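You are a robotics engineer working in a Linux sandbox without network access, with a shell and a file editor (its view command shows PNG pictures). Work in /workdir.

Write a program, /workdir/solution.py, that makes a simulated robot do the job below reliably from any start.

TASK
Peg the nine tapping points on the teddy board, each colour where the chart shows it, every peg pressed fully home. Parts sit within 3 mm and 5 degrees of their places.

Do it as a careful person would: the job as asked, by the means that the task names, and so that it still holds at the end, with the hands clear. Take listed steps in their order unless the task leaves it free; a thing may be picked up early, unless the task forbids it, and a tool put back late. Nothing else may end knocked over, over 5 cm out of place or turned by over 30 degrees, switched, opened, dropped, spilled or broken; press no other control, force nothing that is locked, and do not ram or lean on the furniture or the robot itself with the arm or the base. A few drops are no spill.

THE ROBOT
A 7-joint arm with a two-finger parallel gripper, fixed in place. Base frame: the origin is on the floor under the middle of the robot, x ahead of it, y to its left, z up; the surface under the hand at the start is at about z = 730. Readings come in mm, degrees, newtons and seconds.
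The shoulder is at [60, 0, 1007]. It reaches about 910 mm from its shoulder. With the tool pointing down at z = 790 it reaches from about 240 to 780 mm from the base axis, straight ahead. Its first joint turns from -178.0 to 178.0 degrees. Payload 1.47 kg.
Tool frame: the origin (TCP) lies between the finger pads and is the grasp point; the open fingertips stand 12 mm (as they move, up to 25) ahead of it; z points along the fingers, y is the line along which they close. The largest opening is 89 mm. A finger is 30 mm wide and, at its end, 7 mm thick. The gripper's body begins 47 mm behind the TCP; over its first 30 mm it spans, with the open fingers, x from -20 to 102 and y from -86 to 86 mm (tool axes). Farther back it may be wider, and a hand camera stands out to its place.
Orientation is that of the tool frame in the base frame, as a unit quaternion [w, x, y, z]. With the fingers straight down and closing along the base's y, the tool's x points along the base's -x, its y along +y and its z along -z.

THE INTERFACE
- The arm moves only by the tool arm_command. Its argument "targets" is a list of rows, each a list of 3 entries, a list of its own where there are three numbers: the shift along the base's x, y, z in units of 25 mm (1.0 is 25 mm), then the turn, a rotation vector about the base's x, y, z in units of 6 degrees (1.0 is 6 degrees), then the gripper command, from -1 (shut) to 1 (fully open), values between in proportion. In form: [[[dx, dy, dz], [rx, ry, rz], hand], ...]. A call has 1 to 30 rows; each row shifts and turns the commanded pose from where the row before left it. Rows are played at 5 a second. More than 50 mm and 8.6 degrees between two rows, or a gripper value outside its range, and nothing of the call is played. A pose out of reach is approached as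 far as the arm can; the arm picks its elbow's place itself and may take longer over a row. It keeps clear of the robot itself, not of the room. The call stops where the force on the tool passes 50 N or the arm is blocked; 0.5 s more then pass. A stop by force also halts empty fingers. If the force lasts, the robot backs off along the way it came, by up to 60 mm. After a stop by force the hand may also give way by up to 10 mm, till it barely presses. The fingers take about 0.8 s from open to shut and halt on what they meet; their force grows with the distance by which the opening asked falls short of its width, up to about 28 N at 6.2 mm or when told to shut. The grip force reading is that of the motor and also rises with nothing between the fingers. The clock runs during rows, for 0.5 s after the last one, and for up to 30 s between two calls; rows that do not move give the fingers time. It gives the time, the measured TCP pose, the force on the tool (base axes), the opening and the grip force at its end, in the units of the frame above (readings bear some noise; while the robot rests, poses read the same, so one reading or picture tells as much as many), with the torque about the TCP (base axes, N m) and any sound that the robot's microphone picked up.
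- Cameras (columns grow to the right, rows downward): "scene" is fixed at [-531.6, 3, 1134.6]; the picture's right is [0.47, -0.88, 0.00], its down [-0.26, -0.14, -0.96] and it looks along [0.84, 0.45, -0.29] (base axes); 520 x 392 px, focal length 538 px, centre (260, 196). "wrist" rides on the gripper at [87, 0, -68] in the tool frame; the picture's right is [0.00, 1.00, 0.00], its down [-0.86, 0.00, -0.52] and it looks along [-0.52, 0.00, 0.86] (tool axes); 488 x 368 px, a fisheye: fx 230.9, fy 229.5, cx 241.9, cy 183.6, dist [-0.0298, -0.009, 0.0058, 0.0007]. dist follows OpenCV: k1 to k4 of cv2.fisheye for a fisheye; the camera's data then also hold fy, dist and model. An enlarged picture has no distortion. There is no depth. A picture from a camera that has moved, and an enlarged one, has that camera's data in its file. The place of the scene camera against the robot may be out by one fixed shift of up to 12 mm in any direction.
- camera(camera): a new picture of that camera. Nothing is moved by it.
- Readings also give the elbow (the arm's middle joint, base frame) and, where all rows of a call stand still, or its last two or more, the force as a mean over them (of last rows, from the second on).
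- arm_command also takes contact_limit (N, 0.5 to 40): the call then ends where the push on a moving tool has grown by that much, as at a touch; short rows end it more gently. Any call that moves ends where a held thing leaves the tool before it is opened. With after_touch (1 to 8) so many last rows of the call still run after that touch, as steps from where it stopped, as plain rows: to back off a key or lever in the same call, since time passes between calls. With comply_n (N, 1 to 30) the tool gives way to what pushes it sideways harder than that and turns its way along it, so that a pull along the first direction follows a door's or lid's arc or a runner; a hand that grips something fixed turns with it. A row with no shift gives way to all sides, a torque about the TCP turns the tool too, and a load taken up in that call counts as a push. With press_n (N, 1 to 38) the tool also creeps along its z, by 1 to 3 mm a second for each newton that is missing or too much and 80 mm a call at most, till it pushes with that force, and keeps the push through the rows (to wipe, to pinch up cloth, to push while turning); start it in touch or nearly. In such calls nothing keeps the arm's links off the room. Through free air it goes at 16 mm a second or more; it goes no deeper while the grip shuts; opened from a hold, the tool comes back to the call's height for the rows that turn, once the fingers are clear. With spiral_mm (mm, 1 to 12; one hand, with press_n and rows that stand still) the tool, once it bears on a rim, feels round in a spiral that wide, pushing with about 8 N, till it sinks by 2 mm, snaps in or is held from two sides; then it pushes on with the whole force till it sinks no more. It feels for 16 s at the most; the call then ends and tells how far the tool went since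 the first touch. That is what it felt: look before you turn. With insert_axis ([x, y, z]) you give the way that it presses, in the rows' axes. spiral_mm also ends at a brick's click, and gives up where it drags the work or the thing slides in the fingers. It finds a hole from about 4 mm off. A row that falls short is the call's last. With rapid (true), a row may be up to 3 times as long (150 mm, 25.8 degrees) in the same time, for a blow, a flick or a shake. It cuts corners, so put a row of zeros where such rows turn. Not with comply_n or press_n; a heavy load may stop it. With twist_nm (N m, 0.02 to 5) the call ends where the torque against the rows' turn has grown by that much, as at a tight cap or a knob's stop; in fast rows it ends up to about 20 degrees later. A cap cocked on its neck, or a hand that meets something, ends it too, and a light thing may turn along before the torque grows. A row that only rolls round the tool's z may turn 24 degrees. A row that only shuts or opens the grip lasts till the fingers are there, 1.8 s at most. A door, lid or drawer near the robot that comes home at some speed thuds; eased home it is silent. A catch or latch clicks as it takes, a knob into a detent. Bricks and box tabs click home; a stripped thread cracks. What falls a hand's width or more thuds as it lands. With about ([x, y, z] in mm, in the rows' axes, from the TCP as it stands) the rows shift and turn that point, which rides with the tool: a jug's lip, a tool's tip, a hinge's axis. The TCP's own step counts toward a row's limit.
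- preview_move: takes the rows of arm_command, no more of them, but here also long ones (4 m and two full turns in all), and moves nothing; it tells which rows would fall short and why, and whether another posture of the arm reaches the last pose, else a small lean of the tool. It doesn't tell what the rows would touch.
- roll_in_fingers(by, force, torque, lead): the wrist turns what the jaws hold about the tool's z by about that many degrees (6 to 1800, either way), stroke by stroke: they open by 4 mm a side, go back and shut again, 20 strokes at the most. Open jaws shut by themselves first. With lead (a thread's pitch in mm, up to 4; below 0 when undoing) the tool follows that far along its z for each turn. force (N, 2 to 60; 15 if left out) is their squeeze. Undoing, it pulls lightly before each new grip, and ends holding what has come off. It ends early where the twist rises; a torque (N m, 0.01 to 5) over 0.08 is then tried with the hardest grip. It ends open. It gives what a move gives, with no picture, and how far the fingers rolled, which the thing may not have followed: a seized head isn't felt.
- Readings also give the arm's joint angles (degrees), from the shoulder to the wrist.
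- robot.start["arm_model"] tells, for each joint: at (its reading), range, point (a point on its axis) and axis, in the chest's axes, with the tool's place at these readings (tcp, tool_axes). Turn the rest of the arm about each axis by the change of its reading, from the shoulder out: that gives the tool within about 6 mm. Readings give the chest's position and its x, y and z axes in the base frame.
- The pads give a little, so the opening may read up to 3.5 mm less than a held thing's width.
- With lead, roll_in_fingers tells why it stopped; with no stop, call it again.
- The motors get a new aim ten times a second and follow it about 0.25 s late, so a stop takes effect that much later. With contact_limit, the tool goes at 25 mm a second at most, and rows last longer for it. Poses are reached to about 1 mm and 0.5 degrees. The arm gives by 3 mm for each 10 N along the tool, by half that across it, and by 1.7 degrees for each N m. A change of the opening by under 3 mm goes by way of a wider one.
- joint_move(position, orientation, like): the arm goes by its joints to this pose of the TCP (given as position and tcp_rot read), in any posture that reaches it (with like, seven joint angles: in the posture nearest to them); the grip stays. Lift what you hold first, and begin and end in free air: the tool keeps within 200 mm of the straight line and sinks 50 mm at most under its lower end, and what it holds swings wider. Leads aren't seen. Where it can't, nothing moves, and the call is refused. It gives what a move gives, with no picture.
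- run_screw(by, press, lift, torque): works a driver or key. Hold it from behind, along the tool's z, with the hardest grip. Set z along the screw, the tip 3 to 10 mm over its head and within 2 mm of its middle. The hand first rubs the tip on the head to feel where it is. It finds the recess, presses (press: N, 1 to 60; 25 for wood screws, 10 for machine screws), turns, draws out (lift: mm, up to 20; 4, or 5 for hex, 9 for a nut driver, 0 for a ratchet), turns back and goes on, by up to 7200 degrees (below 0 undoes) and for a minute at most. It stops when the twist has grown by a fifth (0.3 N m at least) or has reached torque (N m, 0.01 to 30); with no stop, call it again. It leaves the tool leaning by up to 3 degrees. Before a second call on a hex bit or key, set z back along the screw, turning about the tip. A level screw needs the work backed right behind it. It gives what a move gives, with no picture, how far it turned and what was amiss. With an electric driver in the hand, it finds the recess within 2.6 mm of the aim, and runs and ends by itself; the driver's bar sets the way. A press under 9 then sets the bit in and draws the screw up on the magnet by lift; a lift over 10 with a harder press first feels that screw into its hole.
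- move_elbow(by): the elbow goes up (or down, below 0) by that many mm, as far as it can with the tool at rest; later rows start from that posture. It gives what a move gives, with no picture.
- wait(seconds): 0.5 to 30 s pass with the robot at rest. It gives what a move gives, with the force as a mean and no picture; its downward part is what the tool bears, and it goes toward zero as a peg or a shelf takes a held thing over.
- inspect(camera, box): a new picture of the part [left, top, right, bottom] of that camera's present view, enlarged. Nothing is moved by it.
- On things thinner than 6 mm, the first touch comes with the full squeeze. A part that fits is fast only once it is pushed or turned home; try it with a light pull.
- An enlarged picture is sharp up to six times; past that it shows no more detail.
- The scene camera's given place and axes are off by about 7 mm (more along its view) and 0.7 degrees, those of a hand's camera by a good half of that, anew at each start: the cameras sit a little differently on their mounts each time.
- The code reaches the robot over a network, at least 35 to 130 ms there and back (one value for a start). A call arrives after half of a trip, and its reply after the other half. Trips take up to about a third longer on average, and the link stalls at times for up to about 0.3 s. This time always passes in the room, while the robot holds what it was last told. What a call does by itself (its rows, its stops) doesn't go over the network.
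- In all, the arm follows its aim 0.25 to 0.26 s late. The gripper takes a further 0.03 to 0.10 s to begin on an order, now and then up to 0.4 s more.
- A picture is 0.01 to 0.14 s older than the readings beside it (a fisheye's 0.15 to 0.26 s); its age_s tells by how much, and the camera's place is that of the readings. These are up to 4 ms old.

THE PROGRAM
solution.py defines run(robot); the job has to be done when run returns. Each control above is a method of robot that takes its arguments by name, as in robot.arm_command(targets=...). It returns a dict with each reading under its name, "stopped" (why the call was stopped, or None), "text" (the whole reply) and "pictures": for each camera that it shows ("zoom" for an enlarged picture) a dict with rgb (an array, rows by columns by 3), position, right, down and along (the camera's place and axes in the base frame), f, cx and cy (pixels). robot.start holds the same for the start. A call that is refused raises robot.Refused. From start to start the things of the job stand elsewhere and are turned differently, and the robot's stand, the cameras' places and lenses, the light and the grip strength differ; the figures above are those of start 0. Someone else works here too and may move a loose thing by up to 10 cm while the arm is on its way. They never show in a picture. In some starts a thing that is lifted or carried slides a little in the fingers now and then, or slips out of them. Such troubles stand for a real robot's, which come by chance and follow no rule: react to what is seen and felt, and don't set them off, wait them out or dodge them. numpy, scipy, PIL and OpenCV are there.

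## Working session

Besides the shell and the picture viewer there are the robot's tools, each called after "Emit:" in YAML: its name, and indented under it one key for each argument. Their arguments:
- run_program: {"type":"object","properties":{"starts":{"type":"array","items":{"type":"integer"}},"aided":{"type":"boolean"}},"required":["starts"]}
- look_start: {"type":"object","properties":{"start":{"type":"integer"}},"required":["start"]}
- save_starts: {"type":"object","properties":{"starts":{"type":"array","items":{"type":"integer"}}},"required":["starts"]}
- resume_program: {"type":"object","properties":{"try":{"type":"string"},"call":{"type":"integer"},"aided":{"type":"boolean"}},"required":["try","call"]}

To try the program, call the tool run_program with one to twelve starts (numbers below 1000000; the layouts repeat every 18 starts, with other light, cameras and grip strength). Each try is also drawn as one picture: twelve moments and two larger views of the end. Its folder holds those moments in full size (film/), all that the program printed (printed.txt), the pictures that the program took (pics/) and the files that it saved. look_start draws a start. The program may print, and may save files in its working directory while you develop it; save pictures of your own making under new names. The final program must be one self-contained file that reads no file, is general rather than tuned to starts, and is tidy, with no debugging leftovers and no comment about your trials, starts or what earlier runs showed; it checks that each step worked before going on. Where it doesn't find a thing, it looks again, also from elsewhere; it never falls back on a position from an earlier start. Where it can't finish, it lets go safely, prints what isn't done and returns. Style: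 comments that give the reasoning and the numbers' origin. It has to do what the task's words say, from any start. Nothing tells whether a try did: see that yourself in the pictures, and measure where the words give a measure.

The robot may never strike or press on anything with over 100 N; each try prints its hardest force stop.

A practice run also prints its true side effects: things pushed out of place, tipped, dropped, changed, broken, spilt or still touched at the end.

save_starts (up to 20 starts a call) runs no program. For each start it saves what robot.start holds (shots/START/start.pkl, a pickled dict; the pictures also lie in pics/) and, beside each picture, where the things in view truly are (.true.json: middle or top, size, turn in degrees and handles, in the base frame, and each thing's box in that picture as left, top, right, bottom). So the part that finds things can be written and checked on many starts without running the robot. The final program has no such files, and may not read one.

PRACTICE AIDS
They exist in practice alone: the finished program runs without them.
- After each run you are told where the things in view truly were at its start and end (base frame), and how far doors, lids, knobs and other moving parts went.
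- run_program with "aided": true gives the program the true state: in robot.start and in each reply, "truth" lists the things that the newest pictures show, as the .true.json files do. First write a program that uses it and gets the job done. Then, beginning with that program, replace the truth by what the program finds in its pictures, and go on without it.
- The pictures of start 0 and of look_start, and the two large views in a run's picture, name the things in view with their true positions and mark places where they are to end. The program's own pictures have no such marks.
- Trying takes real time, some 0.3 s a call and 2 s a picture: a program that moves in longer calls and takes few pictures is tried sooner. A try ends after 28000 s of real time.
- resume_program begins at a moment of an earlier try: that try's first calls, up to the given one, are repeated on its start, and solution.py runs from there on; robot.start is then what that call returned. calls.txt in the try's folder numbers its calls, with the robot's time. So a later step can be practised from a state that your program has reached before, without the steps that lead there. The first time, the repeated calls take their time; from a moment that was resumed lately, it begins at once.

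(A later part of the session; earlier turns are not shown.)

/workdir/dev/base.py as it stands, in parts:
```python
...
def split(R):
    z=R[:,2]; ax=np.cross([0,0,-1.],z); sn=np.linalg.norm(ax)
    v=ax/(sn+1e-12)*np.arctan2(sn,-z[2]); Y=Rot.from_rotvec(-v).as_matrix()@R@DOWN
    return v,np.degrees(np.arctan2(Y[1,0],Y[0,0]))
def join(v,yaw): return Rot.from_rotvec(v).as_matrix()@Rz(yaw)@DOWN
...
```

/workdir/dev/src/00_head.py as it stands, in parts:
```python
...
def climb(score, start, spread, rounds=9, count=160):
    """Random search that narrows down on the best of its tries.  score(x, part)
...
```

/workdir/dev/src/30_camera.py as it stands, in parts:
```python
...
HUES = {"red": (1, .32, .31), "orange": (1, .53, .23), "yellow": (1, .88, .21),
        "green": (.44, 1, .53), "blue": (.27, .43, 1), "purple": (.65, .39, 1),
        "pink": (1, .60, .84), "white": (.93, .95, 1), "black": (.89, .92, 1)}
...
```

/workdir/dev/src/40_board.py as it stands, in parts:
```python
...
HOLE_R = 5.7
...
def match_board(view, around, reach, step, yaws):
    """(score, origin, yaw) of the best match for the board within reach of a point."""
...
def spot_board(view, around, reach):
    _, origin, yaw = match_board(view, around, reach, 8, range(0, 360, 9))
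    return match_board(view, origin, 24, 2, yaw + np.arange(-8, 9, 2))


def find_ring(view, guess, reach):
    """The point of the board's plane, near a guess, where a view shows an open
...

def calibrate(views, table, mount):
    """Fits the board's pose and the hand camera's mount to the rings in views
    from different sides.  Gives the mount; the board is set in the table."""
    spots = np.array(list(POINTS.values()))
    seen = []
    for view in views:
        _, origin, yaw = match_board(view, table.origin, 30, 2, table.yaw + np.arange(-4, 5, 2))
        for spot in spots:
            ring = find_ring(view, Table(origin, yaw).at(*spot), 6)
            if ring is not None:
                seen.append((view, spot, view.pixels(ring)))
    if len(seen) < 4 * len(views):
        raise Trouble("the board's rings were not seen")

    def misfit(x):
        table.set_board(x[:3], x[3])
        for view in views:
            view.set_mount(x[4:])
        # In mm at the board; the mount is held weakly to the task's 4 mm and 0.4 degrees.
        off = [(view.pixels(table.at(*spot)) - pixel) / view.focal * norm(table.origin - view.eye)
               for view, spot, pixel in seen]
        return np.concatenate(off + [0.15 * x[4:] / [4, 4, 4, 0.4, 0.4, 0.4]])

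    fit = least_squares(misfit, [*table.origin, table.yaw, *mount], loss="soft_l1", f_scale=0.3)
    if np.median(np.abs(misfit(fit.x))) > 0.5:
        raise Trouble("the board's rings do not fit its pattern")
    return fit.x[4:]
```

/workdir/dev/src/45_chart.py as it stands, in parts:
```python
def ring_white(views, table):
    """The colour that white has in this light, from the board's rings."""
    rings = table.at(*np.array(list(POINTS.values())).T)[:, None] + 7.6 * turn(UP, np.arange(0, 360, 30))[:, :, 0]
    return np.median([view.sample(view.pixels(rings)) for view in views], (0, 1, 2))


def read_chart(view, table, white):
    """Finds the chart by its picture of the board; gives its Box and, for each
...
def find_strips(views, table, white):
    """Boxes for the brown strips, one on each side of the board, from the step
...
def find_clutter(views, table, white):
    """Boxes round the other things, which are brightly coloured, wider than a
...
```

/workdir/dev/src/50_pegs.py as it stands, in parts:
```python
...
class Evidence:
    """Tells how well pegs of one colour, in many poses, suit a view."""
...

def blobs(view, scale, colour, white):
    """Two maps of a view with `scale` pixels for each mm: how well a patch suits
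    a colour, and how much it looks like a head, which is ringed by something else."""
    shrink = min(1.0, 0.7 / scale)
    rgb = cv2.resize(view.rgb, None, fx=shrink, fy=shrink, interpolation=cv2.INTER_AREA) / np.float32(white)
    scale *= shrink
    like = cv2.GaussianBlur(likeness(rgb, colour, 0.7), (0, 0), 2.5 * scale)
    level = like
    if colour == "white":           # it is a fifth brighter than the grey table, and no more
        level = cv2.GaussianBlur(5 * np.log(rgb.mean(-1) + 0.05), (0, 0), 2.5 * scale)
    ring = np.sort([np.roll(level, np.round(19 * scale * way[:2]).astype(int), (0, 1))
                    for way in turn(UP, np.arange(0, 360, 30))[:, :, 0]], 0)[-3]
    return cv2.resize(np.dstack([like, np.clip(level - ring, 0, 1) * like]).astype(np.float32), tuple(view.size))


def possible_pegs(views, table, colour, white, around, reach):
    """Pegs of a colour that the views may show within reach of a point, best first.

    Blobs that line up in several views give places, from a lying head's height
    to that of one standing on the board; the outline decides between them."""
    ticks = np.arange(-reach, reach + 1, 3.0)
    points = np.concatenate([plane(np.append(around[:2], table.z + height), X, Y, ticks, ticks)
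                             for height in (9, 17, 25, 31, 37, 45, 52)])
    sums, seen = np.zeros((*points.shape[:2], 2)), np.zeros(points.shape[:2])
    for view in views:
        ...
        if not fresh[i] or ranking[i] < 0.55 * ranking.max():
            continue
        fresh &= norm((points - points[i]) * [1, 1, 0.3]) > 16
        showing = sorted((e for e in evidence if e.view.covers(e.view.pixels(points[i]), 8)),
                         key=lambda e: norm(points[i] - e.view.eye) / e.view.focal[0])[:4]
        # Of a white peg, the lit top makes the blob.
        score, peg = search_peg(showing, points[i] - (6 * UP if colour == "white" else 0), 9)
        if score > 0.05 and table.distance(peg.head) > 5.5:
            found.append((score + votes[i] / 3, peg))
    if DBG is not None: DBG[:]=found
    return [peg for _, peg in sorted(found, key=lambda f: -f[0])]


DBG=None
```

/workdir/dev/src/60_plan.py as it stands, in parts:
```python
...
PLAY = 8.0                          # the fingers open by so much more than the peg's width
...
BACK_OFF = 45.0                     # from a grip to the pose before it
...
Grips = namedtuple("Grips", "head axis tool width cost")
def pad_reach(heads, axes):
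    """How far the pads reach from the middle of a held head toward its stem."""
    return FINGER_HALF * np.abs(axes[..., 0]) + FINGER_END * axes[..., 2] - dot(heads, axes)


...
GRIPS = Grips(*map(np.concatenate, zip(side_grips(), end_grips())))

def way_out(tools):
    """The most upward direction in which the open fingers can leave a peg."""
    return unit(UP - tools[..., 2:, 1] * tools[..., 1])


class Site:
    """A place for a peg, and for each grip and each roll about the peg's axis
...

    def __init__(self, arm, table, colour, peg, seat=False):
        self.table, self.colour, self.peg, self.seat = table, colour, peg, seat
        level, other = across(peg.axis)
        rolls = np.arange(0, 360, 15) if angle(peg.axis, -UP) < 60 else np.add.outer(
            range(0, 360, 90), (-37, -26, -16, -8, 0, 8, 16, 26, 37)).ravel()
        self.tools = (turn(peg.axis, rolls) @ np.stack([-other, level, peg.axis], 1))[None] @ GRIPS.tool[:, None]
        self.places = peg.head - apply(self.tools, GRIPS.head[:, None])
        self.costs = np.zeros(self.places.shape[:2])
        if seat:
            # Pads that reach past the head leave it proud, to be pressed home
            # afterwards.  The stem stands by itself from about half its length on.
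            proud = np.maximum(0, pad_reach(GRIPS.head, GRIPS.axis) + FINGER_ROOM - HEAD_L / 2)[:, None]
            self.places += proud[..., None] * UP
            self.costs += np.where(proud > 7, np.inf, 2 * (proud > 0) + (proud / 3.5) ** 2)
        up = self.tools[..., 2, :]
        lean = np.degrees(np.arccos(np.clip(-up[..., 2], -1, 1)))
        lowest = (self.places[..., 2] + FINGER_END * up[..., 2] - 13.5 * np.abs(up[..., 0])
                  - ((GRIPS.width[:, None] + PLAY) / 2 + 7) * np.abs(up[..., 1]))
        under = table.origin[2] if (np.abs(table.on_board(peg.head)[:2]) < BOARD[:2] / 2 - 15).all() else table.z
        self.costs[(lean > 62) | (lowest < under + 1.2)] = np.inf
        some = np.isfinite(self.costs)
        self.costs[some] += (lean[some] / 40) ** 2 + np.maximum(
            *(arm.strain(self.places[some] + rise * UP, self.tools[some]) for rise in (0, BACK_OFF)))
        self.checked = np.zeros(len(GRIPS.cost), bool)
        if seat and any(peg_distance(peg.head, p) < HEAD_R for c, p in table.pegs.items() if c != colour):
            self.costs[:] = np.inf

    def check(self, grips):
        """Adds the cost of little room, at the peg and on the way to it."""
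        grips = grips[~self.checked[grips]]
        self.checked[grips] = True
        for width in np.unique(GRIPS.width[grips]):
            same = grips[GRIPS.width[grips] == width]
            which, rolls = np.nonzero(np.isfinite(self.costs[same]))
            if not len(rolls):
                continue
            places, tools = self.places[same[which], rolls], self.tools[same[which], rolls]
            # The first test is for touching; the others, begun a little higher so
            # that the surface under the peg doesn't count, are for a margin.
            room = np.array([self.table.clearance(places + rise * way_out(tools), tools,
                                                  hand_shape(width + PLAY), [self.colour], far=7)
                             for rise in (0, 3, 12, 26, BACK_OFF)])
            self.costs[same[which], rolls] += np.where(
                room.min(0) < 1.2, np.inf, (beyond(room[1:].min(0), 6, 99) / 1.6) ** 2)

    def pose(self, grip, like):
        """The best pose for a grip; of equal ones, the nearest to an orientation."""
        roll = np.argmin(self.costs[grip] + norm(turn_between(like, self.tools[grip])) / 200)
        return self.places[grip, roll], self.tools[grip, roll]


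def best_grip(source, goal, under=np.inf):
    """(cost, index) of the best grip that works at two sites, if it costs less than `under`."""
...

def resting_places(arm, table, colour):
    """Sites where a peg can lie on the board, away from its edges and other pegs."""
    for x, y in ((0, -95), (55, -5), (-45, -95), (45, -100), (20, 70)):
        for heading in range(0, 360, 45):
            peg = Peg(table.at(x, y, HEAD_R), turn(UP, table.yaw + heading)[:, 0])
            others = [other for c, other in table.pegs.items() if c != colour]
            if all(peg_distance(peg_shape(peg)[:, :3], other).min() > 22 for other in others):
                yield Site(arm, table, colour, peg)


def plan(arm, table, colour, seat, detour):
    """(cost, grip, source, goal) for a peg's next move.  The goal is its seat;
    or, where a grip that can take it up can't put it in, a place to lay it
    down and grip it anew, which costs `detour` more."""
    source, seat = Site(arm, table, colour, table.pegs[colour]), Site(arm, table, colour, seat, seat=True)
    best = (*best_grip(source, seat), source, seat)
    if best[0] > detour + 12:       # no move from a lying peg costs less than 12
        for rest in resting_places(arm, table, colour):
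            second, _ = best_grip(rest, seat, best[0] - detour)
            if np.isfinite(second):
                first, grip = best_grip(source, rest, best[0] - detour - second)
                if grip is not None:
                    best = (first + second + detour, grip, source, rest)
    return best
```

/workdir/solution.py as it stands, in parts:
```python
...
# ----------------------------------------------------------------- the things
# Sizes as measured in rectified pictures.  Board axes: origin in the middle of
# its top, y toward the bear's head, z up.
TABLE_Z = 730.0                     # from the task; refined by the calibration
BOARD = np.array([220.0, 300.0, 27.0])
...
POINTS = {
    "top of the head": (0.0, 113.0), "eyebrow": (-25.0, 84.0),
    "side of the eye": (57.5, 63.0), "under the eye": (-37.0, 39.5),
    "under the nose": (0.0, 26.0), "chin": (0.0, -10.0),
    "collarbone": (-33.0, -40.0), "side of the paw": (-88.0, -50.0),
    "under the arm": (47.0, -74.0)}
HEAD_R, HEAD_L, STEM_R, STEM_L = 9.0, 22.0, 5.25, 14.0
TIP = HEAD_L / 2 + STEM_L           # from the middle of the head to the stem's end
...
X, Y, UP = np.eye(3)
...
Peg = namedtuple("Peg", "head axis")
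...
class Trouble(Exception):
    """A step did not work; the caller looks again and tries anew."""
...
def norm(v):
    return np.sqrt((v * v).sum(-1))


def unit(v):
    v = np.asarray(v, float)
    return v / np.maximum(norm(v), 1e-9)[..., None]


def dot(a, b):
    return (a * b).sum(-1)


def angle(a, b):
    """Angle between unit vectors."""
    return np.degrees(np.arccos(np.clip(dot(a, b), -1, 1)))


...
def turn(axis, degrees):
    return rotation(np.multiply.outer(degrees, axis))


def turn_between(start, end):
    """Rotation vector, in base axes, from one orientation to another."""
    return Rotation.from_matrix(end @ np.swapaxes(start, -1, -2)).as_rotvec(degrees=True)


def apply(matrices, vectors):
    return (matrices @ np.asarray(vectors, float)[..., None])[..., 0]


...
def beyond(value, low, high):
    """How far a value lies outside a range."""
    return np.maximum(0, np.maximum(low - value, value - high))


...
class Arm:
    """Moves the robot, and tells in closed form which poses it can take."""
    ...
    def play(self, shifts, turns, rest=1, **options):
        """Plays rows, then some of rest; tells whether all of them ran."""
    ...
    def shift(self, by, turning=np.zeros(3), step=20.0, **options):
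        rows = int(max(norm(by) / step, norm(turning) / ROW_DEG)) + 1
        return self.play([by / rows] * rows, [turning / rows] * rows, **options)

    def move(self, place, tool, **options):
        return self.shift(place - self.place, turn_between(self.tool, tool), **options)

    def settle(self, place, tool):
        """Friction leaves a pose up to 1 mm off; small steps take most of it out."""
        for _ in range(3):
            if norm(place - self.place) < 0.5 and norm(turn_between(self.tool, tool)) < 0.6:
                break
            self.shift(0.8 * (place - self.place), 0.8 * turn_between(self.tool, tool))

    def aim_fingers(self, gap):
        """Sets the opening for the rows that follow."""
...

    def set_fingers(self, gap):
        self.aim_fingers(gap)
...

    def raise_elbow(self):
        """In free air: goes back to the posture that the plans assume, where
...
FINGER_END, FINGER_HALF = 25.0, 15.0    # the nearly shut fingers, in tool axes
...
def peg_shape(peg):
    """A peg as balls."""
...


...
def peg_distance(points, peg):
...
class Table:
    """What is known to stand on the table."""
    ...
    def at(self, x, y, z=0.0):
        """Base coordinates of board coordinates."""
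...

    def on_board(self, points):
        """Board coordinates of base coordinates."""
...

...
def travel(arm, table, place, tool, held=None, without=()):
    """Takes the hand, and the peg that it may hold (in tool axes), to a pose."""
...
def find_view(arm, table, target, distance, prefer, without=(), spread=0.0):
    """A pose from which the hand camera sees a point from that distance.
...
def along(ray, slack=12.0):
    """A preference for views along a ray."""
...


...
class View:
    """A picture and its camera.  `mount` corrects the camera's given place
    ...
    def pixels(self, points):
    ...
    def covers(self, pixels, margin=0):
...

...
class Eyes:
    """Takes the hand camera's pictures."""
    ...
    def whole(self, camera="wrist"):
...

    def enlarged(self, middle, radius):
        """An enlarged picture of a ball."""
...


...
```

```bash
cd /workdir; python3 - <<'E'
import re
p='dev/src/60_plan.py'; s=open(p).read()
s=s.replace('''    def __init__(self, arm, table, colour, peg, seat=False):
        self.table, self.colour, self.peg, self.seat = table, colour, peg, seat
''','''    def __init__(self, arm, table, colour, peg, seat=False, grips=GRIPS):
        self.table, self.colour, self.peg, self.seat, self.grips = table, colour, peg, seat, grips
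''')
a,b=s.index("        level, other = across"),s.index("    def check(")
s=s[:a]+s[a:b].replace("GRIPS","grips")+s[b:]
a,b=s.index("    def check("),s.index("    def pose(")
s=s[:a]+s[a:b].replace("grips","some").replace("GRIPS","self.grips")+s[b:]
s=s.replace('''def way_out(''','''def one_grip(held, width):
    """The grip on a peg that is held."""
    second = unit(np.cross(held.axis, X) if width > 2 * HEAD_R else Y - held.axis[1] * held.axis)
    tool = np.array([np.cross(second, held.axis), second, held.axis])
    return Grips(*(np.array([part]) for part in (held.head, held.axis, tool, width, 0.0)))


def way_out(''')
a,b=s.index("def resting_places"),s.index("def plan(")
s=s[:a]+'''def resting_places(table, colour):
    """Poses in which a peg can lie or stand on the board, clear of its edges,
    its holes and other pegs."""
    others = [peg for c, peg in table.pegs.items() if c != colour]
    for x, y in ((0, -95), (55, -5), (-45, -95), (45, -105), (20, 70)):
        lying = [Peg(table.at(x, y, HEAD_R), axis) for axis in turn(UP, np.arange(0, 360, 45))[:, :, 0]]
        for peg in lying + [Peg(table.at(x, y, TIP), -UP)]:
            if all(peg_distance(peg_shape(peg)[:, :3], other).min() > 22 for other in others):
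                yield peg


'''+s[b:]
s=s.replace('''        for rest in resting_places(arm, table, colour):
''','''        for peg in resting_places(table, colour):
            rest = Site(arm, table, colour, peg)
''').replace("if best[0] > detour + 12:       # no move from a lying peg costs less than 12","if best[0] > detour + 4:")
open(p,'w').write(s)

p='dev/src/50_pegs.py'; s=open(p).read()
s=s.replace("found.append((score + votes[i] / 3, peg))","found.append((score + votes[i] / 3, score, peg))")
s=s.replace('''    if DBG is not None: DBG[:]=found
    return [peg for _, peg in sorted(found, key=lambda f: -f[0])]


DBG=None
''','''    return [(score, peg) for _, score, peg in sorted(found, key=lambda f: -f[0])]


''').replace('"""Pegs of a colour that the views may show within reach of a point, best first.','"""(score, Peg) for what may be a peg of a colour within reach of a point, best first.')
s=s.replace('''def blobs(''','''def fit_held(evidence, place, tool, held):
    """(score, Peg in tool axes) for a held peg, which can only slide and turn
    between the pads.  One view tells depth poorly, so small moves are favoured."""
    def poses(x):
        return held.head + x[:, :3], apply(turn(Y, x[:, 3]), held.axis)

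    def score(x, part):
        heads, axes = poses(x)
        moved = np.log1p(dot(x, x / np.array([3, 1, 3, 6]) ** 2))
        return evidence(place + heads @ tool.T, axes @ tool.T, 0.3 + 1.5 * part ** 2) - 0.012 * moved

    tries = np.random.default_rng(0).normal(size=(3000, 4)) * [5, 0, 5, 15]
    starts = [np.zeros(4), *tries[np.argsort(-score(tries, 1))[:2]]]
    best, x = max((climb(score, start, np.array([1.5, 0.4, 1.5, 5])) for start in starts), key=lambda f: f[0])
    return best, Peg(*(part[0] for part in poses(x[None])))


def blobs(''')
open(p,'w').write(s)
p='dev/src/45_chart.py'; s=open(p).read()
s=re.sub(r" *if DBG is not None.*\n","",s); open(p,'w').write(s)

p='dev/src/40_board.py'; s=open(p).read()
a=s.index("def calibrate(")
s=s[:a]+'''def calibrate(views, table, mount):
    """Fits the board's pose and the hand camera's mount to the rings in views
    from different sides.  Gives the mount; the board is set in the table."""
    spots = np.array(list(POINTS.values()))
    seen = []
    for view in views:
        guide, rings = table, table.at(*spots.T)
        if view.covers(view.pixels(rings)).all():
            guide = Table(*match_board(view, table.origin, 30, 2, table.yaw + np.arange(-4, 5, 2))[1:])
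        for spot in spots[angle(unit(view.eye - rings), UP) < 50]:
            ring = find_ring(view, guide.at(*spot), 6)
            if ring is not None:
                seen.append((view, spot, view.pixels(ring)))
    if len(seen) < 15:
        raise Trouble("the board's rings were not seen")

'''+s[s.index("    def misfit(x):"):]
open(p,'w').write(s)
E
cat > dev/src/70_job.py <<'E'
# -------------------------------------------------------------------- the job
SURE = 0.14         # from close by, a peg's outline scores 0.18 or more, other things under 0.12
CARRY = 32.0        # over the board: 10 mm above the heads of the pegs in it
GIVE = 0.3          # mm that the arm gives for each newton along the tool, half that across
TRIES = 7           # for each peg
# Where to look for pegs, in board axes: round the board, then farther out.
NEAR_FIELDS = ((-170, -110), (-170, 110), (10, 170), (200, 110), (200, -110), (10, -170))
FAR_FIELDS = ((0, 0), (-330, -100), (-330, 120), (340, 170), (370, 0), (340, -150))


class Job:
    def __init__(self, robot):
        self.robot, self.arm = robot, Arm(robot)
        self.eyes = Eyes(robot, self.arm)
        self.table = self.white = None
        self.seats = {}             # colour: the Peg as it has to end
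        self.home = set()           # colours that are pressed home
        self.tries = dict.fromkeys(HUES, 0)
        self.held = None            # the Peg in the fingers, in tool axes

    # ------------------------------------------------------------- looking
    def look(self, target, distance, radius, prefer, without=()):
        spread = min(24.0, np.degrees(radius / distance))
        travel(self.arm, self.table, *find_view(self.arm, self.table, target, distance, prefer, without, spread))
        return self.eyes.enlarged(target, radius)

    def look_twice(self, target, distance, radius, without=()):
        """Two views of a place, aslant and far enough apart to tell depth.  The
        lanes beside the board are best seen along their length."""
        views = []

        def prefer(rays, tools):
            cost = (beyond(angle(rays, -UP), 22, 38) / 6) ** 2 + (rays @ self.table.axes[:, 0] / 0.5) ** 2
            return cost + sum((beyond(angle(rays, unit(target - v.eye)), 45, 180) / 8) ** 2 for v in views)

        for _ in range(2):
            views.append(self.look(target, distance, radius, prefer, without))
        return views

    def survey(self, fields):
        views = []
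        for x, y in fields:
            try:
                views += self.look_twice(self.table.at(x, y, 5), 290, 170, HUES)
            except Trouble as trouble:
                print(f"no view of the field at ({x}, {y}): {trouble}")
        return views

    def find_board(self):
        """Looks down from high up, first where the start's pictures suggest."""
        level = np.array([*self.arm.shoulder[:2], TABLE_Z + BOARD[2]])
        hints = [spot_board(View(picture), level + 150 * X, 750) for picture in self.robot.start["pictures"].values()]
        away = max(hints, key=lambda hint: hint[0])[1] - level
        for heading in np.degrees(np.arctan2(away[1], away[0])) + np.array([0, -50, 50, -100, 100, -150, 150]):
            out = turn(UP, heading)[:, 0]
            supposed = Table(level + 520 * out, heading - 90)
            try:
                travel(self.arm, supposed, *find_view(self.arm, supposed, supposed.origin, 430, along(0.45 * out - UP)))
            except Trouble:
                continue
            score, origin, yaw = spot_board(self.eyes.whole(), supposed.origin, 350)
            if score > 0.6:
                self.table = Table(origin, yaw)
                return
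        raise Trouble("the board was not found")

    def measure_board(self):
        """Views with the hand turned and leant in different ways, which tells the
        camera's errors from the board's place."""
        views, used = [], []

        def prefer(rays, tools):
            return (beyond(angle(rays, -UP), 0, 30) / 8) ** 2 + sum(
                (beyond(norm(turn_between(tool, tools)), 80, 180) / 20) ** 2
                + (beyond(angle(tools[:, :, 2], tool[:, 2]), 25, 180) / 12) ** 2 for tool in used[-2:])

        for count in range(1, 7):
            views.append(self.look(self.table.at(-5, 18), 290, 135, prefer))
            used.append(self.arm.tool)
            try:
                if count >= 3:
                    self.eyes.mount = calibrate(views, self.table, self.eyes.mount)
                    return views
            except Trouble as trouble:
                print(f"{trouble}; looking again")
        raise Trouble("the board could not be measured")

    def find_chart(self):
        """The chart stands behind the bear's head.  Gives the points by colour."""
        for x, distance in ((-60, 340), (0, 400), (-140, 380), (80, 380)):
            try:
                view = self.look(self.table.at(x, 290, 110), distance, 0.68 * distance,
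                                 along(self.table.axes @ [0, 0.75, -0.66], 20))
                self.table.chart, points = read_chart(view, self.table, self.white)
                return points
            except Trouble as trouble:
                print(f"{trouble}; looking again")
        raise Trouble("the chart could not be read")

    def prepare(self):
        self.arm.aim_fingers(2 * HEAD_R + PLAY)
        self.arm.raise_elbow()
        self.find_board()
        table, views = self.table, self.measure_board()
        self.white = ring_white(views, table)
        points = self.find_chart()
        views += self.survey(NEAR_FIELDS)
        self.eyes.mount = calibrate(views, table, self.eyes.mount)
        self.seats = {colour: Peg(table.at(*POINTS[name], HEAD_L / 2), -UP) for colour, name in points.items()}
        table.clutter = find_strips(views, table, self.white)
        table.clutter += find_clutter(views, table, self.white)
        leads = {colour: self.pegs_in(views, colour, table.at(20, 0), 380) for colour in HUES}
        table.pegs = {colour: found[0][1] for colour, found in leads.items() if found}
        # All pegs are in the way of the hand, so doubts are cleared before any is touched.
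        for colour, found in leads.items():
            if not found or (len(found) > 1 and found[1][0] > found[0][0] - 0.1):
                try:
                    self.locate(colour, [peg for _, peg in found])
                except Trouble as trouble:
                    print(f"{colour}: {trouble}")

    def pegs_in(self, views, colour, around, reach):
        return possible_pegs(views, self.table, colour, self.white, around, reach)

    def guesses(self, colour, leads):
        """Places to look for a peg: the likely ones, then round about them, then everywhere."""
        yield from leads
        for peg in leads[:1]:
            around = np.append(peg.head[:2], self.table.origin[2] + 5)
            yield from (f[1] for f in self.pegs_in(self.look_twice(around, 290, 170, HUES), colour, around, 170))
        for fields in (NEAR_FIELDS, FAR_FIELDS):
            yield from (f[1] for f in self.pegs_in(self.survey(fields), colour, self.table.at(20, 0), 480))

    def locate(self, colour, leads):
        """Measures a peg from close by; gives the evidence of it."""
        self.table.pegs.pop(colour, None)
        for guess in self.guesses(colour, leads):
            self.table.pegs[colour] = guess
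            try:
                views = self.look_twice(guess.head, 170, 52, [colour])
            except Trouble:
                continue
            found = self.pegs_in(views, colour, guess.head, 36)
            if found and found[0][0] > SURE:
                self.table.pegs[colour] = found[0][1]
                return [Evidence(view, colour, self.white) for view in views]
        self.table.pegs.pop(colour, None)
        raise Trouble("the peg was not found")

    # ------------------------------------------------------------ handling
    def in_hand(self):
        """The held peg in the base frame."""
        return Peg(self.arm.place + self.arm.tool @ self.held.head, self.arm.tool @ self.held.axis)

    def pose_for(self, head, axis, tool):
        """The pose nearest to an orientation that gives the held peg this place and axis."""
        now = tool @ self.held.axis
        tool = turn(unit(np.cross(now, axis)), angle(now, axis)) @ tool
        return head - tool @ self.held.head, tool

    def grasp(self, colour, place, tool, width, evidence):
        arm, peg, out = self.arm, self.table.pegs[colour], way_out(tool)
        arm.aim_fingers(width + PLAY)
        travel(arm, self.table, place + BACK_OFF * out, tool)
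        # Someone may have moved the peg while the arm was on its way.
        last = Evidence(self.eyes.enlarged(peg.head, 40), colour, self.white)
        _, seen = fit_peg(evidence + [last], peg, 1.0)
        if fit_peg([last], seen, 0.7)[0] < SURE / 2 and self.tries[colour] % 3:
            raise Trouble("the peg is no longer where it was")
        place = place + seen.head - peg.head
        arm.move(place + 24 * out, tool)
        arm.settle(place + 24 * out, tool)
        if arm.shift(place - arm.place, step=3, contact_limit=4):
            arm.settle(place, tool)
        elif norm(arm.place - place) < 2.5:     # a fingertip on the table
            arm.shift((0.5 + GIVE * norm(arm.force)) * out)
        else:
            raise Trouble("the fingers met something on the way down")
        arm.set_fingers(0)
        if not width - 3.5 < arm.gap < width + 1.5:
            raise Trouble(f"the fingers shut to {arm.gap:.1f} mm instead of {width:.0f}")
        # The pads centre the peg between them and square it to themselves.
        head, axis = (seen.head - arm.place) @ arm.tool, seen.axis @ arm.tool
        axis = unit(axis * ([0, 1, 0] if width > 2 * HEAD_R else [1, 0, 1]))
        self.held = Peg(np.array([head[0], -axis[1] * STEM_L / 2, head[2]]), axis)

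    def lift(self):
        arm = self.arm
        if not arm.shift(STEM_L * UP, step=3.5, contact_limit=10):
            raise Trouble("the peg did not come up: " + str(arm.reading["stopped"]))
        shape = peg_shape(self.in_hand())
        arm.shift(max(0, self.table.origin[2] + CARRY - (shape[:, 2] - shape[:, 3]).min()) * UP)

    def let_go(self):
        """Takes the load off, opens a little and rises clear."""
        arm = self.arm
        if arm.force[2] > 2.5:
            arm.shift(GIVE * (arm.force[2] - 1.5) * UP)
        if arm.grip < -0.9:
            arm.set_fingers(max(arm.gap, 2 * HEAD_R) + PLAY - 1)
        self.held = None
        tips = arm.place[2] - FINGER_END - 10
        if tips < self.table.origin[2] + CARRY:
            arm.shift(18 * way_out(arm.tool), step=6)
            arm.shift(max(0, self.table.origin[2] + CARRY - tips - 18) * UP)

    def carry(self, colour, site, place, tool, width):
        """Takes the held peg over a site and measures how it now sits in the
        fingers; gives that picture."""
        arm = self.arm
        shape = peg_shape(site.peg)
        rise = self.table.origin[2] + CARRY - (shape[:, 2] - shape[:, 3]).min() - (place - site.peg.head + tool @ self.held.head)[2]
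        travel(arm, self.table, place + rise * UP, tool, self.held, [colour])
        if arm.gap < width - 3.5:
            raise Trouble("the peg slipped out")
        view = self.eyes.enlarged(self.in_hand().head - 22 * UP, 46)
        score, held = fit_held(Evidence(view, colour, self.white), arm.place, arm.tool, self.held)
        if score > 0:
            self.held = held
        return view

    def put_down(self, colour, site, tool):
        arm = self.arm
        place, tool = self.pose_for(*site.peg, tool)
        arm.move(place + 4 * UP, tool, contact_limit=5)
        arm.shift(-8 * UP, step=0.8, contact_limit=1.5)
        self.table.pegs[colour] = self.in_hand()
        self.let_go()

    def depth(self):
        """How far the held peg's stem is in the board."""
        peg = self.in_hand()
        return self.table.origin[2] - (peg.head + TIP * peg.axis)[2]

    def ease(self):
        """Gives way to a push from the side, which would tilt the peg."""
        for _ in range(2):
            side = self.arm.force * [1, 1, 0]
            if norm(side) > 2:
                self.arm.shift(GIVE / 2 * side)

    def insert(self, colour, view, tool):
        arm, hole = self.arm, self.seats[colour].head - HEAD_L / 2 * UP
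        # Measured in the same picture as the peg, the hole shares its errors.
        ring = find_ring(view, hole, 3) if angle(unit(view.eye - hole), UP) < 50 else None
        if ring is not None and norm(ring - hole) < 2.5:
            hole = ring
        place, tool = self.pose_for(hole + TIP * UP, -UP, tool)
        if arm.move(place + 4 * UP, tool, contact_limit=5):
            arm.settle(place + 4 * UP, tool)
            arm.shift(-10 * UP, step=1.5, contact_limit=4)
        if arm.reading["stopped"] and self.depth() < 4:
            arm.play([], [], rest=3, press_n=5, spiral_mm=5, insert_axis=[0, 0, -1])
            if self.depth() < 4:
                raise Trouble("the stem did not find the hole")
        self.ease()
        proud = pad_reach(*self.held) + 1.5 - HEAD_L / 2
        if proud <= 0:
            self.press(colour)
        else:
            arm.shift(-(STEM_L - proud - self.depth()) * UP, step=1.2, contact_limit=6)
            self.ease()
        self.table.pegs[colour] = self.in_hand()
        self.let_go()

    def press(self, colour):
        """Presses the held peg home: it snaps in at about 7 N."""
        arm = self.arm
        arm.snapped = False
        for force in (11, 18):
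            arm.play([], [], rest=7, press_n=force, insert_axis=[0, 0, -1])
            if arm.snapped:
                break
        # A peg that was home already makes no sound.
        if arm.snapped or self.depth() > STEM_L - 1:
            self.home.add(colour)

    def peg_in(self, colour):
        """One move of a peg: into its hole, or to a place with a better grip."""
        arm, table, seat = self.arm, self.table, self.seats[colour]
        evidence = self.locate(colour, [table.pegs[colour]] if colour in table.pegs else [])
        peg = table.pegs[colour]
        tip = peg.head + TIP * peg.axis
        if norm((tip - seat.head)[:2]) < HOLE_R and tip[2] < table.origin[2] - 2:
            site = Site(arm, table, colour, seat, seat=True)
            _, grip = best_grip(site, site)
            if grip is None:
                raise Trouble("no room to press the peg home")
            place, tool = site.pose(grip, arm.tool)
            self.grasp(colour, place + peg.head - seat.head, tool, GRIPS.width[grip], evidence)
            if angle(self.in_hand().axis, -UP) > 2.5:
                arm.move(*self.pose_for(np.append(seat.head[:2], peg.head[2]), -UP, tool), contact_limit=8)
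            self.ease()
            self.press(colour)
            table.pegs[colour] = self.in_hand()
            return self.let_go()
        _, grip, source, goal = plan(arm, table, colour, seat, 6 + 4 * self.tries[colour])
        if grip is None:
            raise Trouble("no room to grip the peg")
        width = GRIPS.width[grip]
        self.grasp(colour, *source.pose(grip, arm.tool), width, evidence)
        self.lift()
        place, tool = goal.pose(grip, arm.tool)
        view = self.carry(colour, goal, place, tool, width)
        if goal.seat:
            self.insert(colour, view, tool)
        else:
            self.put_down(colour, goal, tool)

    def recover(self, colour):
        """After trouble: empties the hand without dropping anything, and rises."""
        arm = self.arm
        if self.held is not None:
            self.table.pegs[colour] = self.in_hand()
        self.let_go()

    # ---------------------------------------------------------- the order
    def next_colour(self, colours):
        """Easy pegs go first, which makes room for the awkward ones."""
        costs = {}
        for colour in sorted(colours, key=lambda c: self.tries[c]):
            costs[colour] = 1000 + self.tries[colour]
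            if colour in self.table.pegs:
                cost = plan(self.arm, self.table, colour, self.seats[colour], np.inf)[0]
                costs[colour] = min(cost, 100) + 2 * max(0, self.tries[colour] - 1)
                if costs[colour] < 2:
                    break
        return min(costs, key=costs.get)

    def check_board(self):
        """Looks at the pegs in the board, and takes back those that aren't right."""
        views = self.look_twice(self.table.at(-10, 15, 25), 260, 125, HUES)
        for colour in sorted(self.home):
            seat = self.seats[colour]
            score, peg = fit_peg([Evidence(view, colour, self.white) for view in views], seat, 1.5)
            if score < SURE / 2 or norm(peg.head - seat.head) > 2.5 or angle(peg.axis, seat.axis) > 5:
                print(f"{colour}: does not look right in the board")
                self.home.discard(colour)

    def work(self):
        def open_colours():
            return [c for c in HUES if c not in self.home and self.tries[c] < TRIES]

        while open_colours():
            colour = self.next_colour(open_colours())
            self.tries[colour] += 1
            try:
                self.peg_in(colour)
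            except Trouble as trouble:
                print(f"{colour}: {trouble}")
                self.recover(colour)
            if not open_colours():
                self.check_board()


def run(robot):
    job = Job(robot)
    try:
        job.prepare()
        job.work()
    except Trouble as trouble:
        print(trouble)
    missing = [colour for colour in HUES if colour not in job.home]
    print("not done: " + ", ".join(missing) if missing else "all nine pegs are home")
E
cat > dev/spy.py <<'E'

# ---- development wrapper: logs, uses truth only for printing
import pickle, time as _time
_run=run; LOG=open('log.txt','w'); PICS=[]
def say(*a): print(*a,file=LOG,flush=True)
def r1(v): return np.round(np.asarray(v,float),1).tolist()
class Spy:
    def __init__(s,robot): s.r=robot; s.start=robot.start; s.Refused=robot.Refused; s.T={}; s.n=0; s.t=0
    def __getattr__(s,name):
        f=getattr(s.r,name)
        def g(**k):
            o=f(**k); s.n+=1; s.t=o.get('time_s',s.t)
            for t in o.get('truth',[]): s.T[t['name']]=t
            if name=='arm_command':
                a=np.array([r[0] for r in k['targets']]).sum(0)*25; opt={x:y for x,y in k.items() if x not in('targets','insert_axis')}
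                extra=[l for l in o['text'].split('\n') if any(w in l for w in ('heard','spiral','touch','short'))]
                say('   #%d t%.0f'%(s.n,s.t),len(k['targets']),r1(a),opt or '','->',o['position'],'F',o.get('mean force',o['contact_force']),'gap',o['finger_gap'],o['stopped'] or '',' '.join(extra)[:150])
            else:
                say('   #%d'%s.n,name)
                for p in o.get('pictures',{}).values(): PICS.append(dict(n=s.n,pic=p,reading={x:y for x,y in o.items() if x!='pictures'}))
            return o
        return g
def err(job,colour,peg):
    t=job.robot.T.get(colour+' peg')
    return '' if t is None else 'err %s tilt %.1f/%s'%(r1(peg.head+7*peg.axis-t['centre']),angle(peg.axis,-UP),t.get('tilt'))
def wrap(name,after=None):
    f=getattr(Job,name)
    def g(self,*a,**k):
        say(name,a[0] if a and isinstance(a[0],str) else '','cpu %.0f'%_time.process_time())
        try: r=f(self,*a,**k)
        except Trouble as e: say('TROUBLE in',name,e); raise
        if after: say('=',name,after(self,a,r))
        return r
    setattr(Job,name,g)
for n in ('find_board','measure_board','find_chart','survey','put_down','press','let_go','lift','recover','check_board','peg_in'): wrap(n)
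wrap('prepare',lambda j,a,r:(r1(j.table.origin),r1(j.table.yaw),r1(j.eyes.mount),len(j.table.clutter),{c:err(j,c,p) for c,p in j.table.pegs.items()}))
wrap('locate',lambda j,a,r:(a[0],r1(j.table.on_board(j.table.pegs[a[0]].head)),err(j,a[0],j.table.pegs[a[0]])))
wrap('grasp',lambda j,a,r:(a[0],r1(j.held.head),r1(np.degrees(np.arctan2(j.held.axis[0],j.held.axis[2]))),'lean %.0f'%angle(j.arm.tool[:,2],-UP),j.arm.reading['joint angles']))
wrap('carry',lambda j,a,r:(a[0],r1(j.held.head),r1(np.degrees(np.arctan2(j.held.axis[0],j.held.axis[2]))),err(j,a[0],j.in_hand())))
wrap('insert')
def _wrapf(name,show):
    f=globals()[name]
    def g(*a,**k):
        r=f(*a,**k); say('  ~',name,show(a,r)); return r
    globals()[name]=g
_wrapf('fit_held',lambda a,r:(round(float(r[0]),2),r1(r[1].head-a[3].head),r1(angle(r[1].axis,a[3].axis))))
_wrapf('possible_pegs',lambda a,r:(a[2],[(round(float(s),2),r1(a[1].on_board(p.head)),int(angle(p.axis,-UP))) for s,p in r]))
_wrapf('spot_board',lambda a,r:(round(r[0],2),r1(r[1]),r[2]))
_wrapf('plan',lambda a,r:(a[2],round(float(r[0]),1),r[3].seat))
_fit=fit_peg
def fit_peg(ev,guess,spread):
    r=_fit(ev,guess,spread)
    if spread<1.5 or any(guess is s for s in getattr(JOB[0],'seats',{}).values()): say('  ~ fit',ev[0].colour,len(ev),round(float(r[0]),2),r1(r[1].head-guess.head),r1(angle(r[1].axis,guess.axis)))
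    return r
JOB=[None]; _init=Job.__init__
def init(self,robot): _init(self,robot); JOB[0]=self
Job.__init__=init
def run(robot):
    spy=Spy(robot)
    try: _run(spy)
    finally:
        j=JOB[0]; print('t=%.0f calls=%d cpu=%.0f'%(spy.t,spy.n,_time.process_time()),'tries',''.join(str(v) for v in j.tries.values()))
        for p in PICS: p['pic']={k:(cv2.imencode('.png',v)[1] if k=='rgb' else v) for k,v in p['pic'].items()}
        tb=j.table
        pickle.dump(dict(start=robot.start,pics=PICS,mount=j.eyes.mount,white=j.white,table=tb and dict(origin=tb.origin,yaw=tb.yaw,chart=tb.chart and tuple(tb.chart),clutter=[tuple(c) for c in tb.clutter],pegs={c:tuple(p) for c,p in tb.pegs.items()})),open('log.pkl','wb'))
E
cat > dev/build.sh <<'E'
#!/bin/bash
cd /workdir; if [ "$1" = final ]; then cat dev/src/*.py > solution.py; else cat dev/src/*.py dev/spy.py > solution.py; fi; python3 -m pyflakes solution.py 2>/dev/null; python3 -c "compile(open('solution.py').read(),'s','exec')"; wc -l solution.py
E
chmod +x dev/build.sh; dev/build.sh; df -h /workdir | tail -1
```

```text
1518 solution.py
/dev/vda        252G  2.0G   80G   3% /
```

Emit:
run_program:
  starts: [9,4]
  aided: true

```text
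start 9: the program ran to its end; ended at 2491 s after 1606 calls; force stops 0; side effects: none; picture: runs/010_start9/film.png
truly, at the start (base frame, mm): teddy board middle [350.0, 460.0, 743.0], turned 0.0 degrees; red peg middle [456.0, 638.0, 748.0], turned 59.0 degrees; orange peg middle [128.0, 525.0, 748.0], turned 13.0 degrees; yellow peg middle [602.0, 413.0, 748.0], turned 18.0 degrees; green peg middle [120.0, 453.0, 748.0], turned 96.0 degrees; blue peg middle [205.0, 294.0, 748.0], turned -136.0 degrees; purple peg middle [598.0, 337.0, 748.0], turned -46.0 degrees; pink peg middle [583.0, 496.0, 748.0], turned -158.0 degrees; white peg middle [135.0, 289.0, 748.0], turned -87.0 degrees; black peg middle [247.0, 637.0, 748.0], turned -127.0 degrees; peg strip middle [178.0, 480.0, 740.0], turned 0.0 degrees; peg strip middle [522.0, 480.0, 740.0], turned 0.0 degrees; points chart middle [363.0, 798.0, 863.0], turned 7.0 degrees
truly, at the end (base frame, mm): teddy board middle [351.0, 461.0, 743.0], turned 0.0 degrees; red peg middle [223.0, 400.0, 739.0], turned -114.0 degrees; orange peg middle [350.0, 573.0, 761.0], turned 14.0 degrees; yellow peg middle [325.0, 544.0, 761.0], turned 148.0 degrees; green peg middle [407.0, 523.0, 765.0], turned -62.0 degrees; blue peg middle [313.0, 500.0, 761.0], turned -131.0 degrees; purple peg middle [350.0, 486.0, 761.0], turned -33.0 degrees; pink peg middle [351.0, 450.0, 768.0], turned -144.0 degrees; white peg middle [318.0, 421.0, 761.0], turned -84.0 degrees; black peg middle [205.0, 339.0, 739.0], turned 125.0 degrees; peg strip middle [522.0, 480.0, 740.0], turned 0.0 degrees; peg strip middle [178.0, 480.0, 740.0], turned 0.0 degrees; flashcards middle [665.0, 395.0, 738.0], turned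 6.0 degrees; pocket pad middle [670.0, 500.0, 739.0], turned 180.0 degrees; balm tin middle [675.0, 585.0, 739.0], turned 0.0 degrees
truly, parts that move: mailer left inner wall turns from 90 (shut) to 0 (open) degrees: 0 at the start, 0 to 0 on the way, 0 at the end; mailer left outer wall turns from 90 (shut) to 0 (open) degrees: 0 at the start, 0 to 0 on the way, 0 at the end; mailer left front ear turns from 90 (shut) to 0 (open) degrees: -0 at the start, -0 to -0 on the way, -0 at the end; mailer left wall top turns from 90 (shut) to 0 (open) degrees: 0 at the start, 0 to 0 on the way, 0 at the end; mailer left back ear turns from 90 (shut) to 0 (open) degrees: 0 at the start, 0 to 0 on the way, 0 at the end
red: stopped on the way: stopped in row 11: the held thing left the tool; the commanded pose is now the measured one
white: the stem did not find the hole
black: does not look right in the board
pink: does not look right in the board
red: does not look right in the board
yellow: does not look right in the board
black: does not look right in the board
pink: does not look right in the board
yellow: does not look right in the board
black: does not look right in the board
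blue: does not look right in the board
green: does not look right in the board
orange: does not look right in the board
purple: does not look right in the board
red: does not look right in the board
white: does not look right in the board
yellow: does not look right in the board
yellow: the stem did not find the hole
yellow: the stem did not find the hole
blue: does not look right in the board
green: does not look right in the board
orange: does not look right in the board
purple: does not look right in the board
red: does not look right in the board
white: does not look right in the board
yellow: does not look right in the board
green: the stem did not find the hole
no view of the field at (-330, -100): the arm fell short of its pose
orange: the peg was not found
red: no room to grip the peg
orange: the peg was not found
orange: the peg was not found
orange: the peg was not found
no view of the field at (-330, -100): the arm fell short of its pose
orange: the peg was not found
green: does not look right in the board
purple: does not look right in the board
not done: red, orange, green, pink, black
t=2491 calls=1602 cpu=138 tries 777744757

start 4: the program ran to its end; ended at 2682 s after 1754 calls; force stops 0; side effects: none; picture: runs/010_start4/film.png
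truly, at the start (base frame, mm): teddy board middle [460.0, 250.0, 743.0], turned -90.0 degrees; red peg middle [407.0, 17.0, 748.0], turned 110.0 degrees; orange peg middle [305.0, 406.0, 748.0], turned 0.0 degrees; yellow peg middle [609.0, -9.0, 748.0], turned 175.0 degrees; green peg middle [570.0, 422.0, 754.0], turned 90.0 degrees; blue peg middle [439.0, 385.0, 748.0], turned -5.0 degrees; purple peg middle [559.0, 21.0, 748.0], turned -67.0 degrees; pink peg middle [462.0, -8.0, 748.0], turned 176.0 degrees; white peg middle [463.0, 473.0, 748.0], turned -131.0 degrees; black peg middle [653.0, 418.0, 748.0], turned 128.0 degrees; flashcards middle [395.0, -65.0, 738.0], turned -84.0 degrees; peg strip middle [480.0, 78.0, 740.0], turned -90.0 degrees; pocket pad middle [500.0, -70.0, 739.0], turned 90.0 degrees; mailer left inner wall middle [413.0, -171.0, 731.0], turned to 0.0 degrees (shut 90.0, open 0.0); balm tin middle [585.0, -75.0, 739.0], turned -90.0 degrees; mailer left wall top middle [413.0, -205.0, 731.0], turned to 0.0 degrees (shut 90.0, open 0.0)
truly, at the end (base frame, mm): teddy board middle [463.0, 250.0, 743.0], turned -90.0 degrees; red peg middle [412.0, 337.0, 761.0], turned 113.0 degrees; orange peg middle [575.0, 250.0, 761.0], turned -1.0 degrees; yellow peg middle [545.0, 275.0, 761.0], turned 52.0 degrees; green peg middle [525.0, 193.0, 761.0], turned -163.0 degrees; blue peg middle [501.0, 287.0, 761.0], turned -7.0 degrees; purple peg middle [488.0, 250.0, 761.0], turned -66.0 degrees; pink peg middle [452.0, 250.0, 761.0], turned 138.0 degrees; white peg middle [422.0, 283.0, 761.0], turned -133.0 degrees; peg strip middle [480.0, 78.0, 740.0], turned -90.0 degrees; points chart middle [782.0, 162.0, 863.0], turned -97.0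 degrees; pocket pad middle [500.0, -70.0, 739.0], turned 90.0 degrees; balm tin middle [585.0, -75.0, 739.0], turned -90.0 degrees; peg strip middle [480.0, 422.0, 740.0], turned -90.0 degrees; flashcards middle [395.0, -65.0, 738.0], turned -84.0 degrees; mailer left inner wall middle [413.0, -171.0, 731.0], turned to 0.0 degrees (shut 90.0, open 0.0)
truly, parts that move: mailer left inner wall turns from 90 (shut) to 0 (open) degrees: 0 at the start, 0 to 0 on the way, 0 at the end; mailer left wall top turns from 90 (shut) to 0 (open) degrees: 0 at the start, 0 to 0 on the way, 0 at the end; mailer left lid wing turns from 90 (shut) to 0 (open) degrees: 0 at the start, 0 to 0 on the way, 0 at the end; mailer left back ear turns from 90 (shut) to 0 (open) degrees: 0 at the start, 0 to 0 on the way, 0 at the end; mailer lid turns from 90 (shut) to 0 (open) degrees: -0 at the start, -0 to -0 on the way, -0 at the end; mailer tuck flap turns from 90 (shut) to 0 (open) degrees: -0 at the start, -0 to -0 on the way, -0 at the end; mailer left outer wall turns from 90 (shut) to 0 (open) degrees: 0 at the start, 0 to 0 on the way, 0 at the end; mailer left front ear turns from 90 (shut) to 0 (open) degrees: -0 at the start, -0 to -0 on the way, -0 at the end
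black: does not look right in the board
orange: does not look right in the board
pink: does not look right in the board
purple: does not look right in the board
orange: the peg was not found
orange: the peg was not found
orange: the peg was not found
orange: the peg was not found
orange: the peg was not found
orange: the peg was not found
black: does not look right in the board
red: does not look right in the board
black: the stem did not find the hole
black: the stem did not find the hole
black: the stem did not find the hole
blue: does not look right in the board
green: does not look right in the board
pink: does not look right in the board
purple: does not look right in the board
red: does not look right in the board
white: does not look right in the board
yellow: does not look right in the board
yellow: the stem did not find the hole
purple: the fingers met something on the way down
yellow: no room to grip the peg
blue: does not look right in the board
green: does not look right in the board
pink: does not look right in the board
purple: does not look right in the board
red: does not look right in the board
white: does not look right in the board
yellow: does not look right in the board
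blue: does not look right in the board
green: does not look right in the board
pink: does not look right in the board
purple: does not look right in the board
red: does not look right in the board
white: does not look right in the board
yellow: does not look right in the board
blue: does not look right in the board
green: does not look right in the board
pink: does not look right in the board
purple: does not look right in the board
red: does not look right in the board
white: does not look right in the board
purple: does not look right in the board
red: does not look right in the board
blue: does not look right in the board
white: does not look right in the board
blue: does not look right in the board
pink: does not look right in the board
blue: does not look right in the board
not done: orange, yellow, green, blue, purple, black
t=2682 calls=1754 cpu=141 tries 777777767
```

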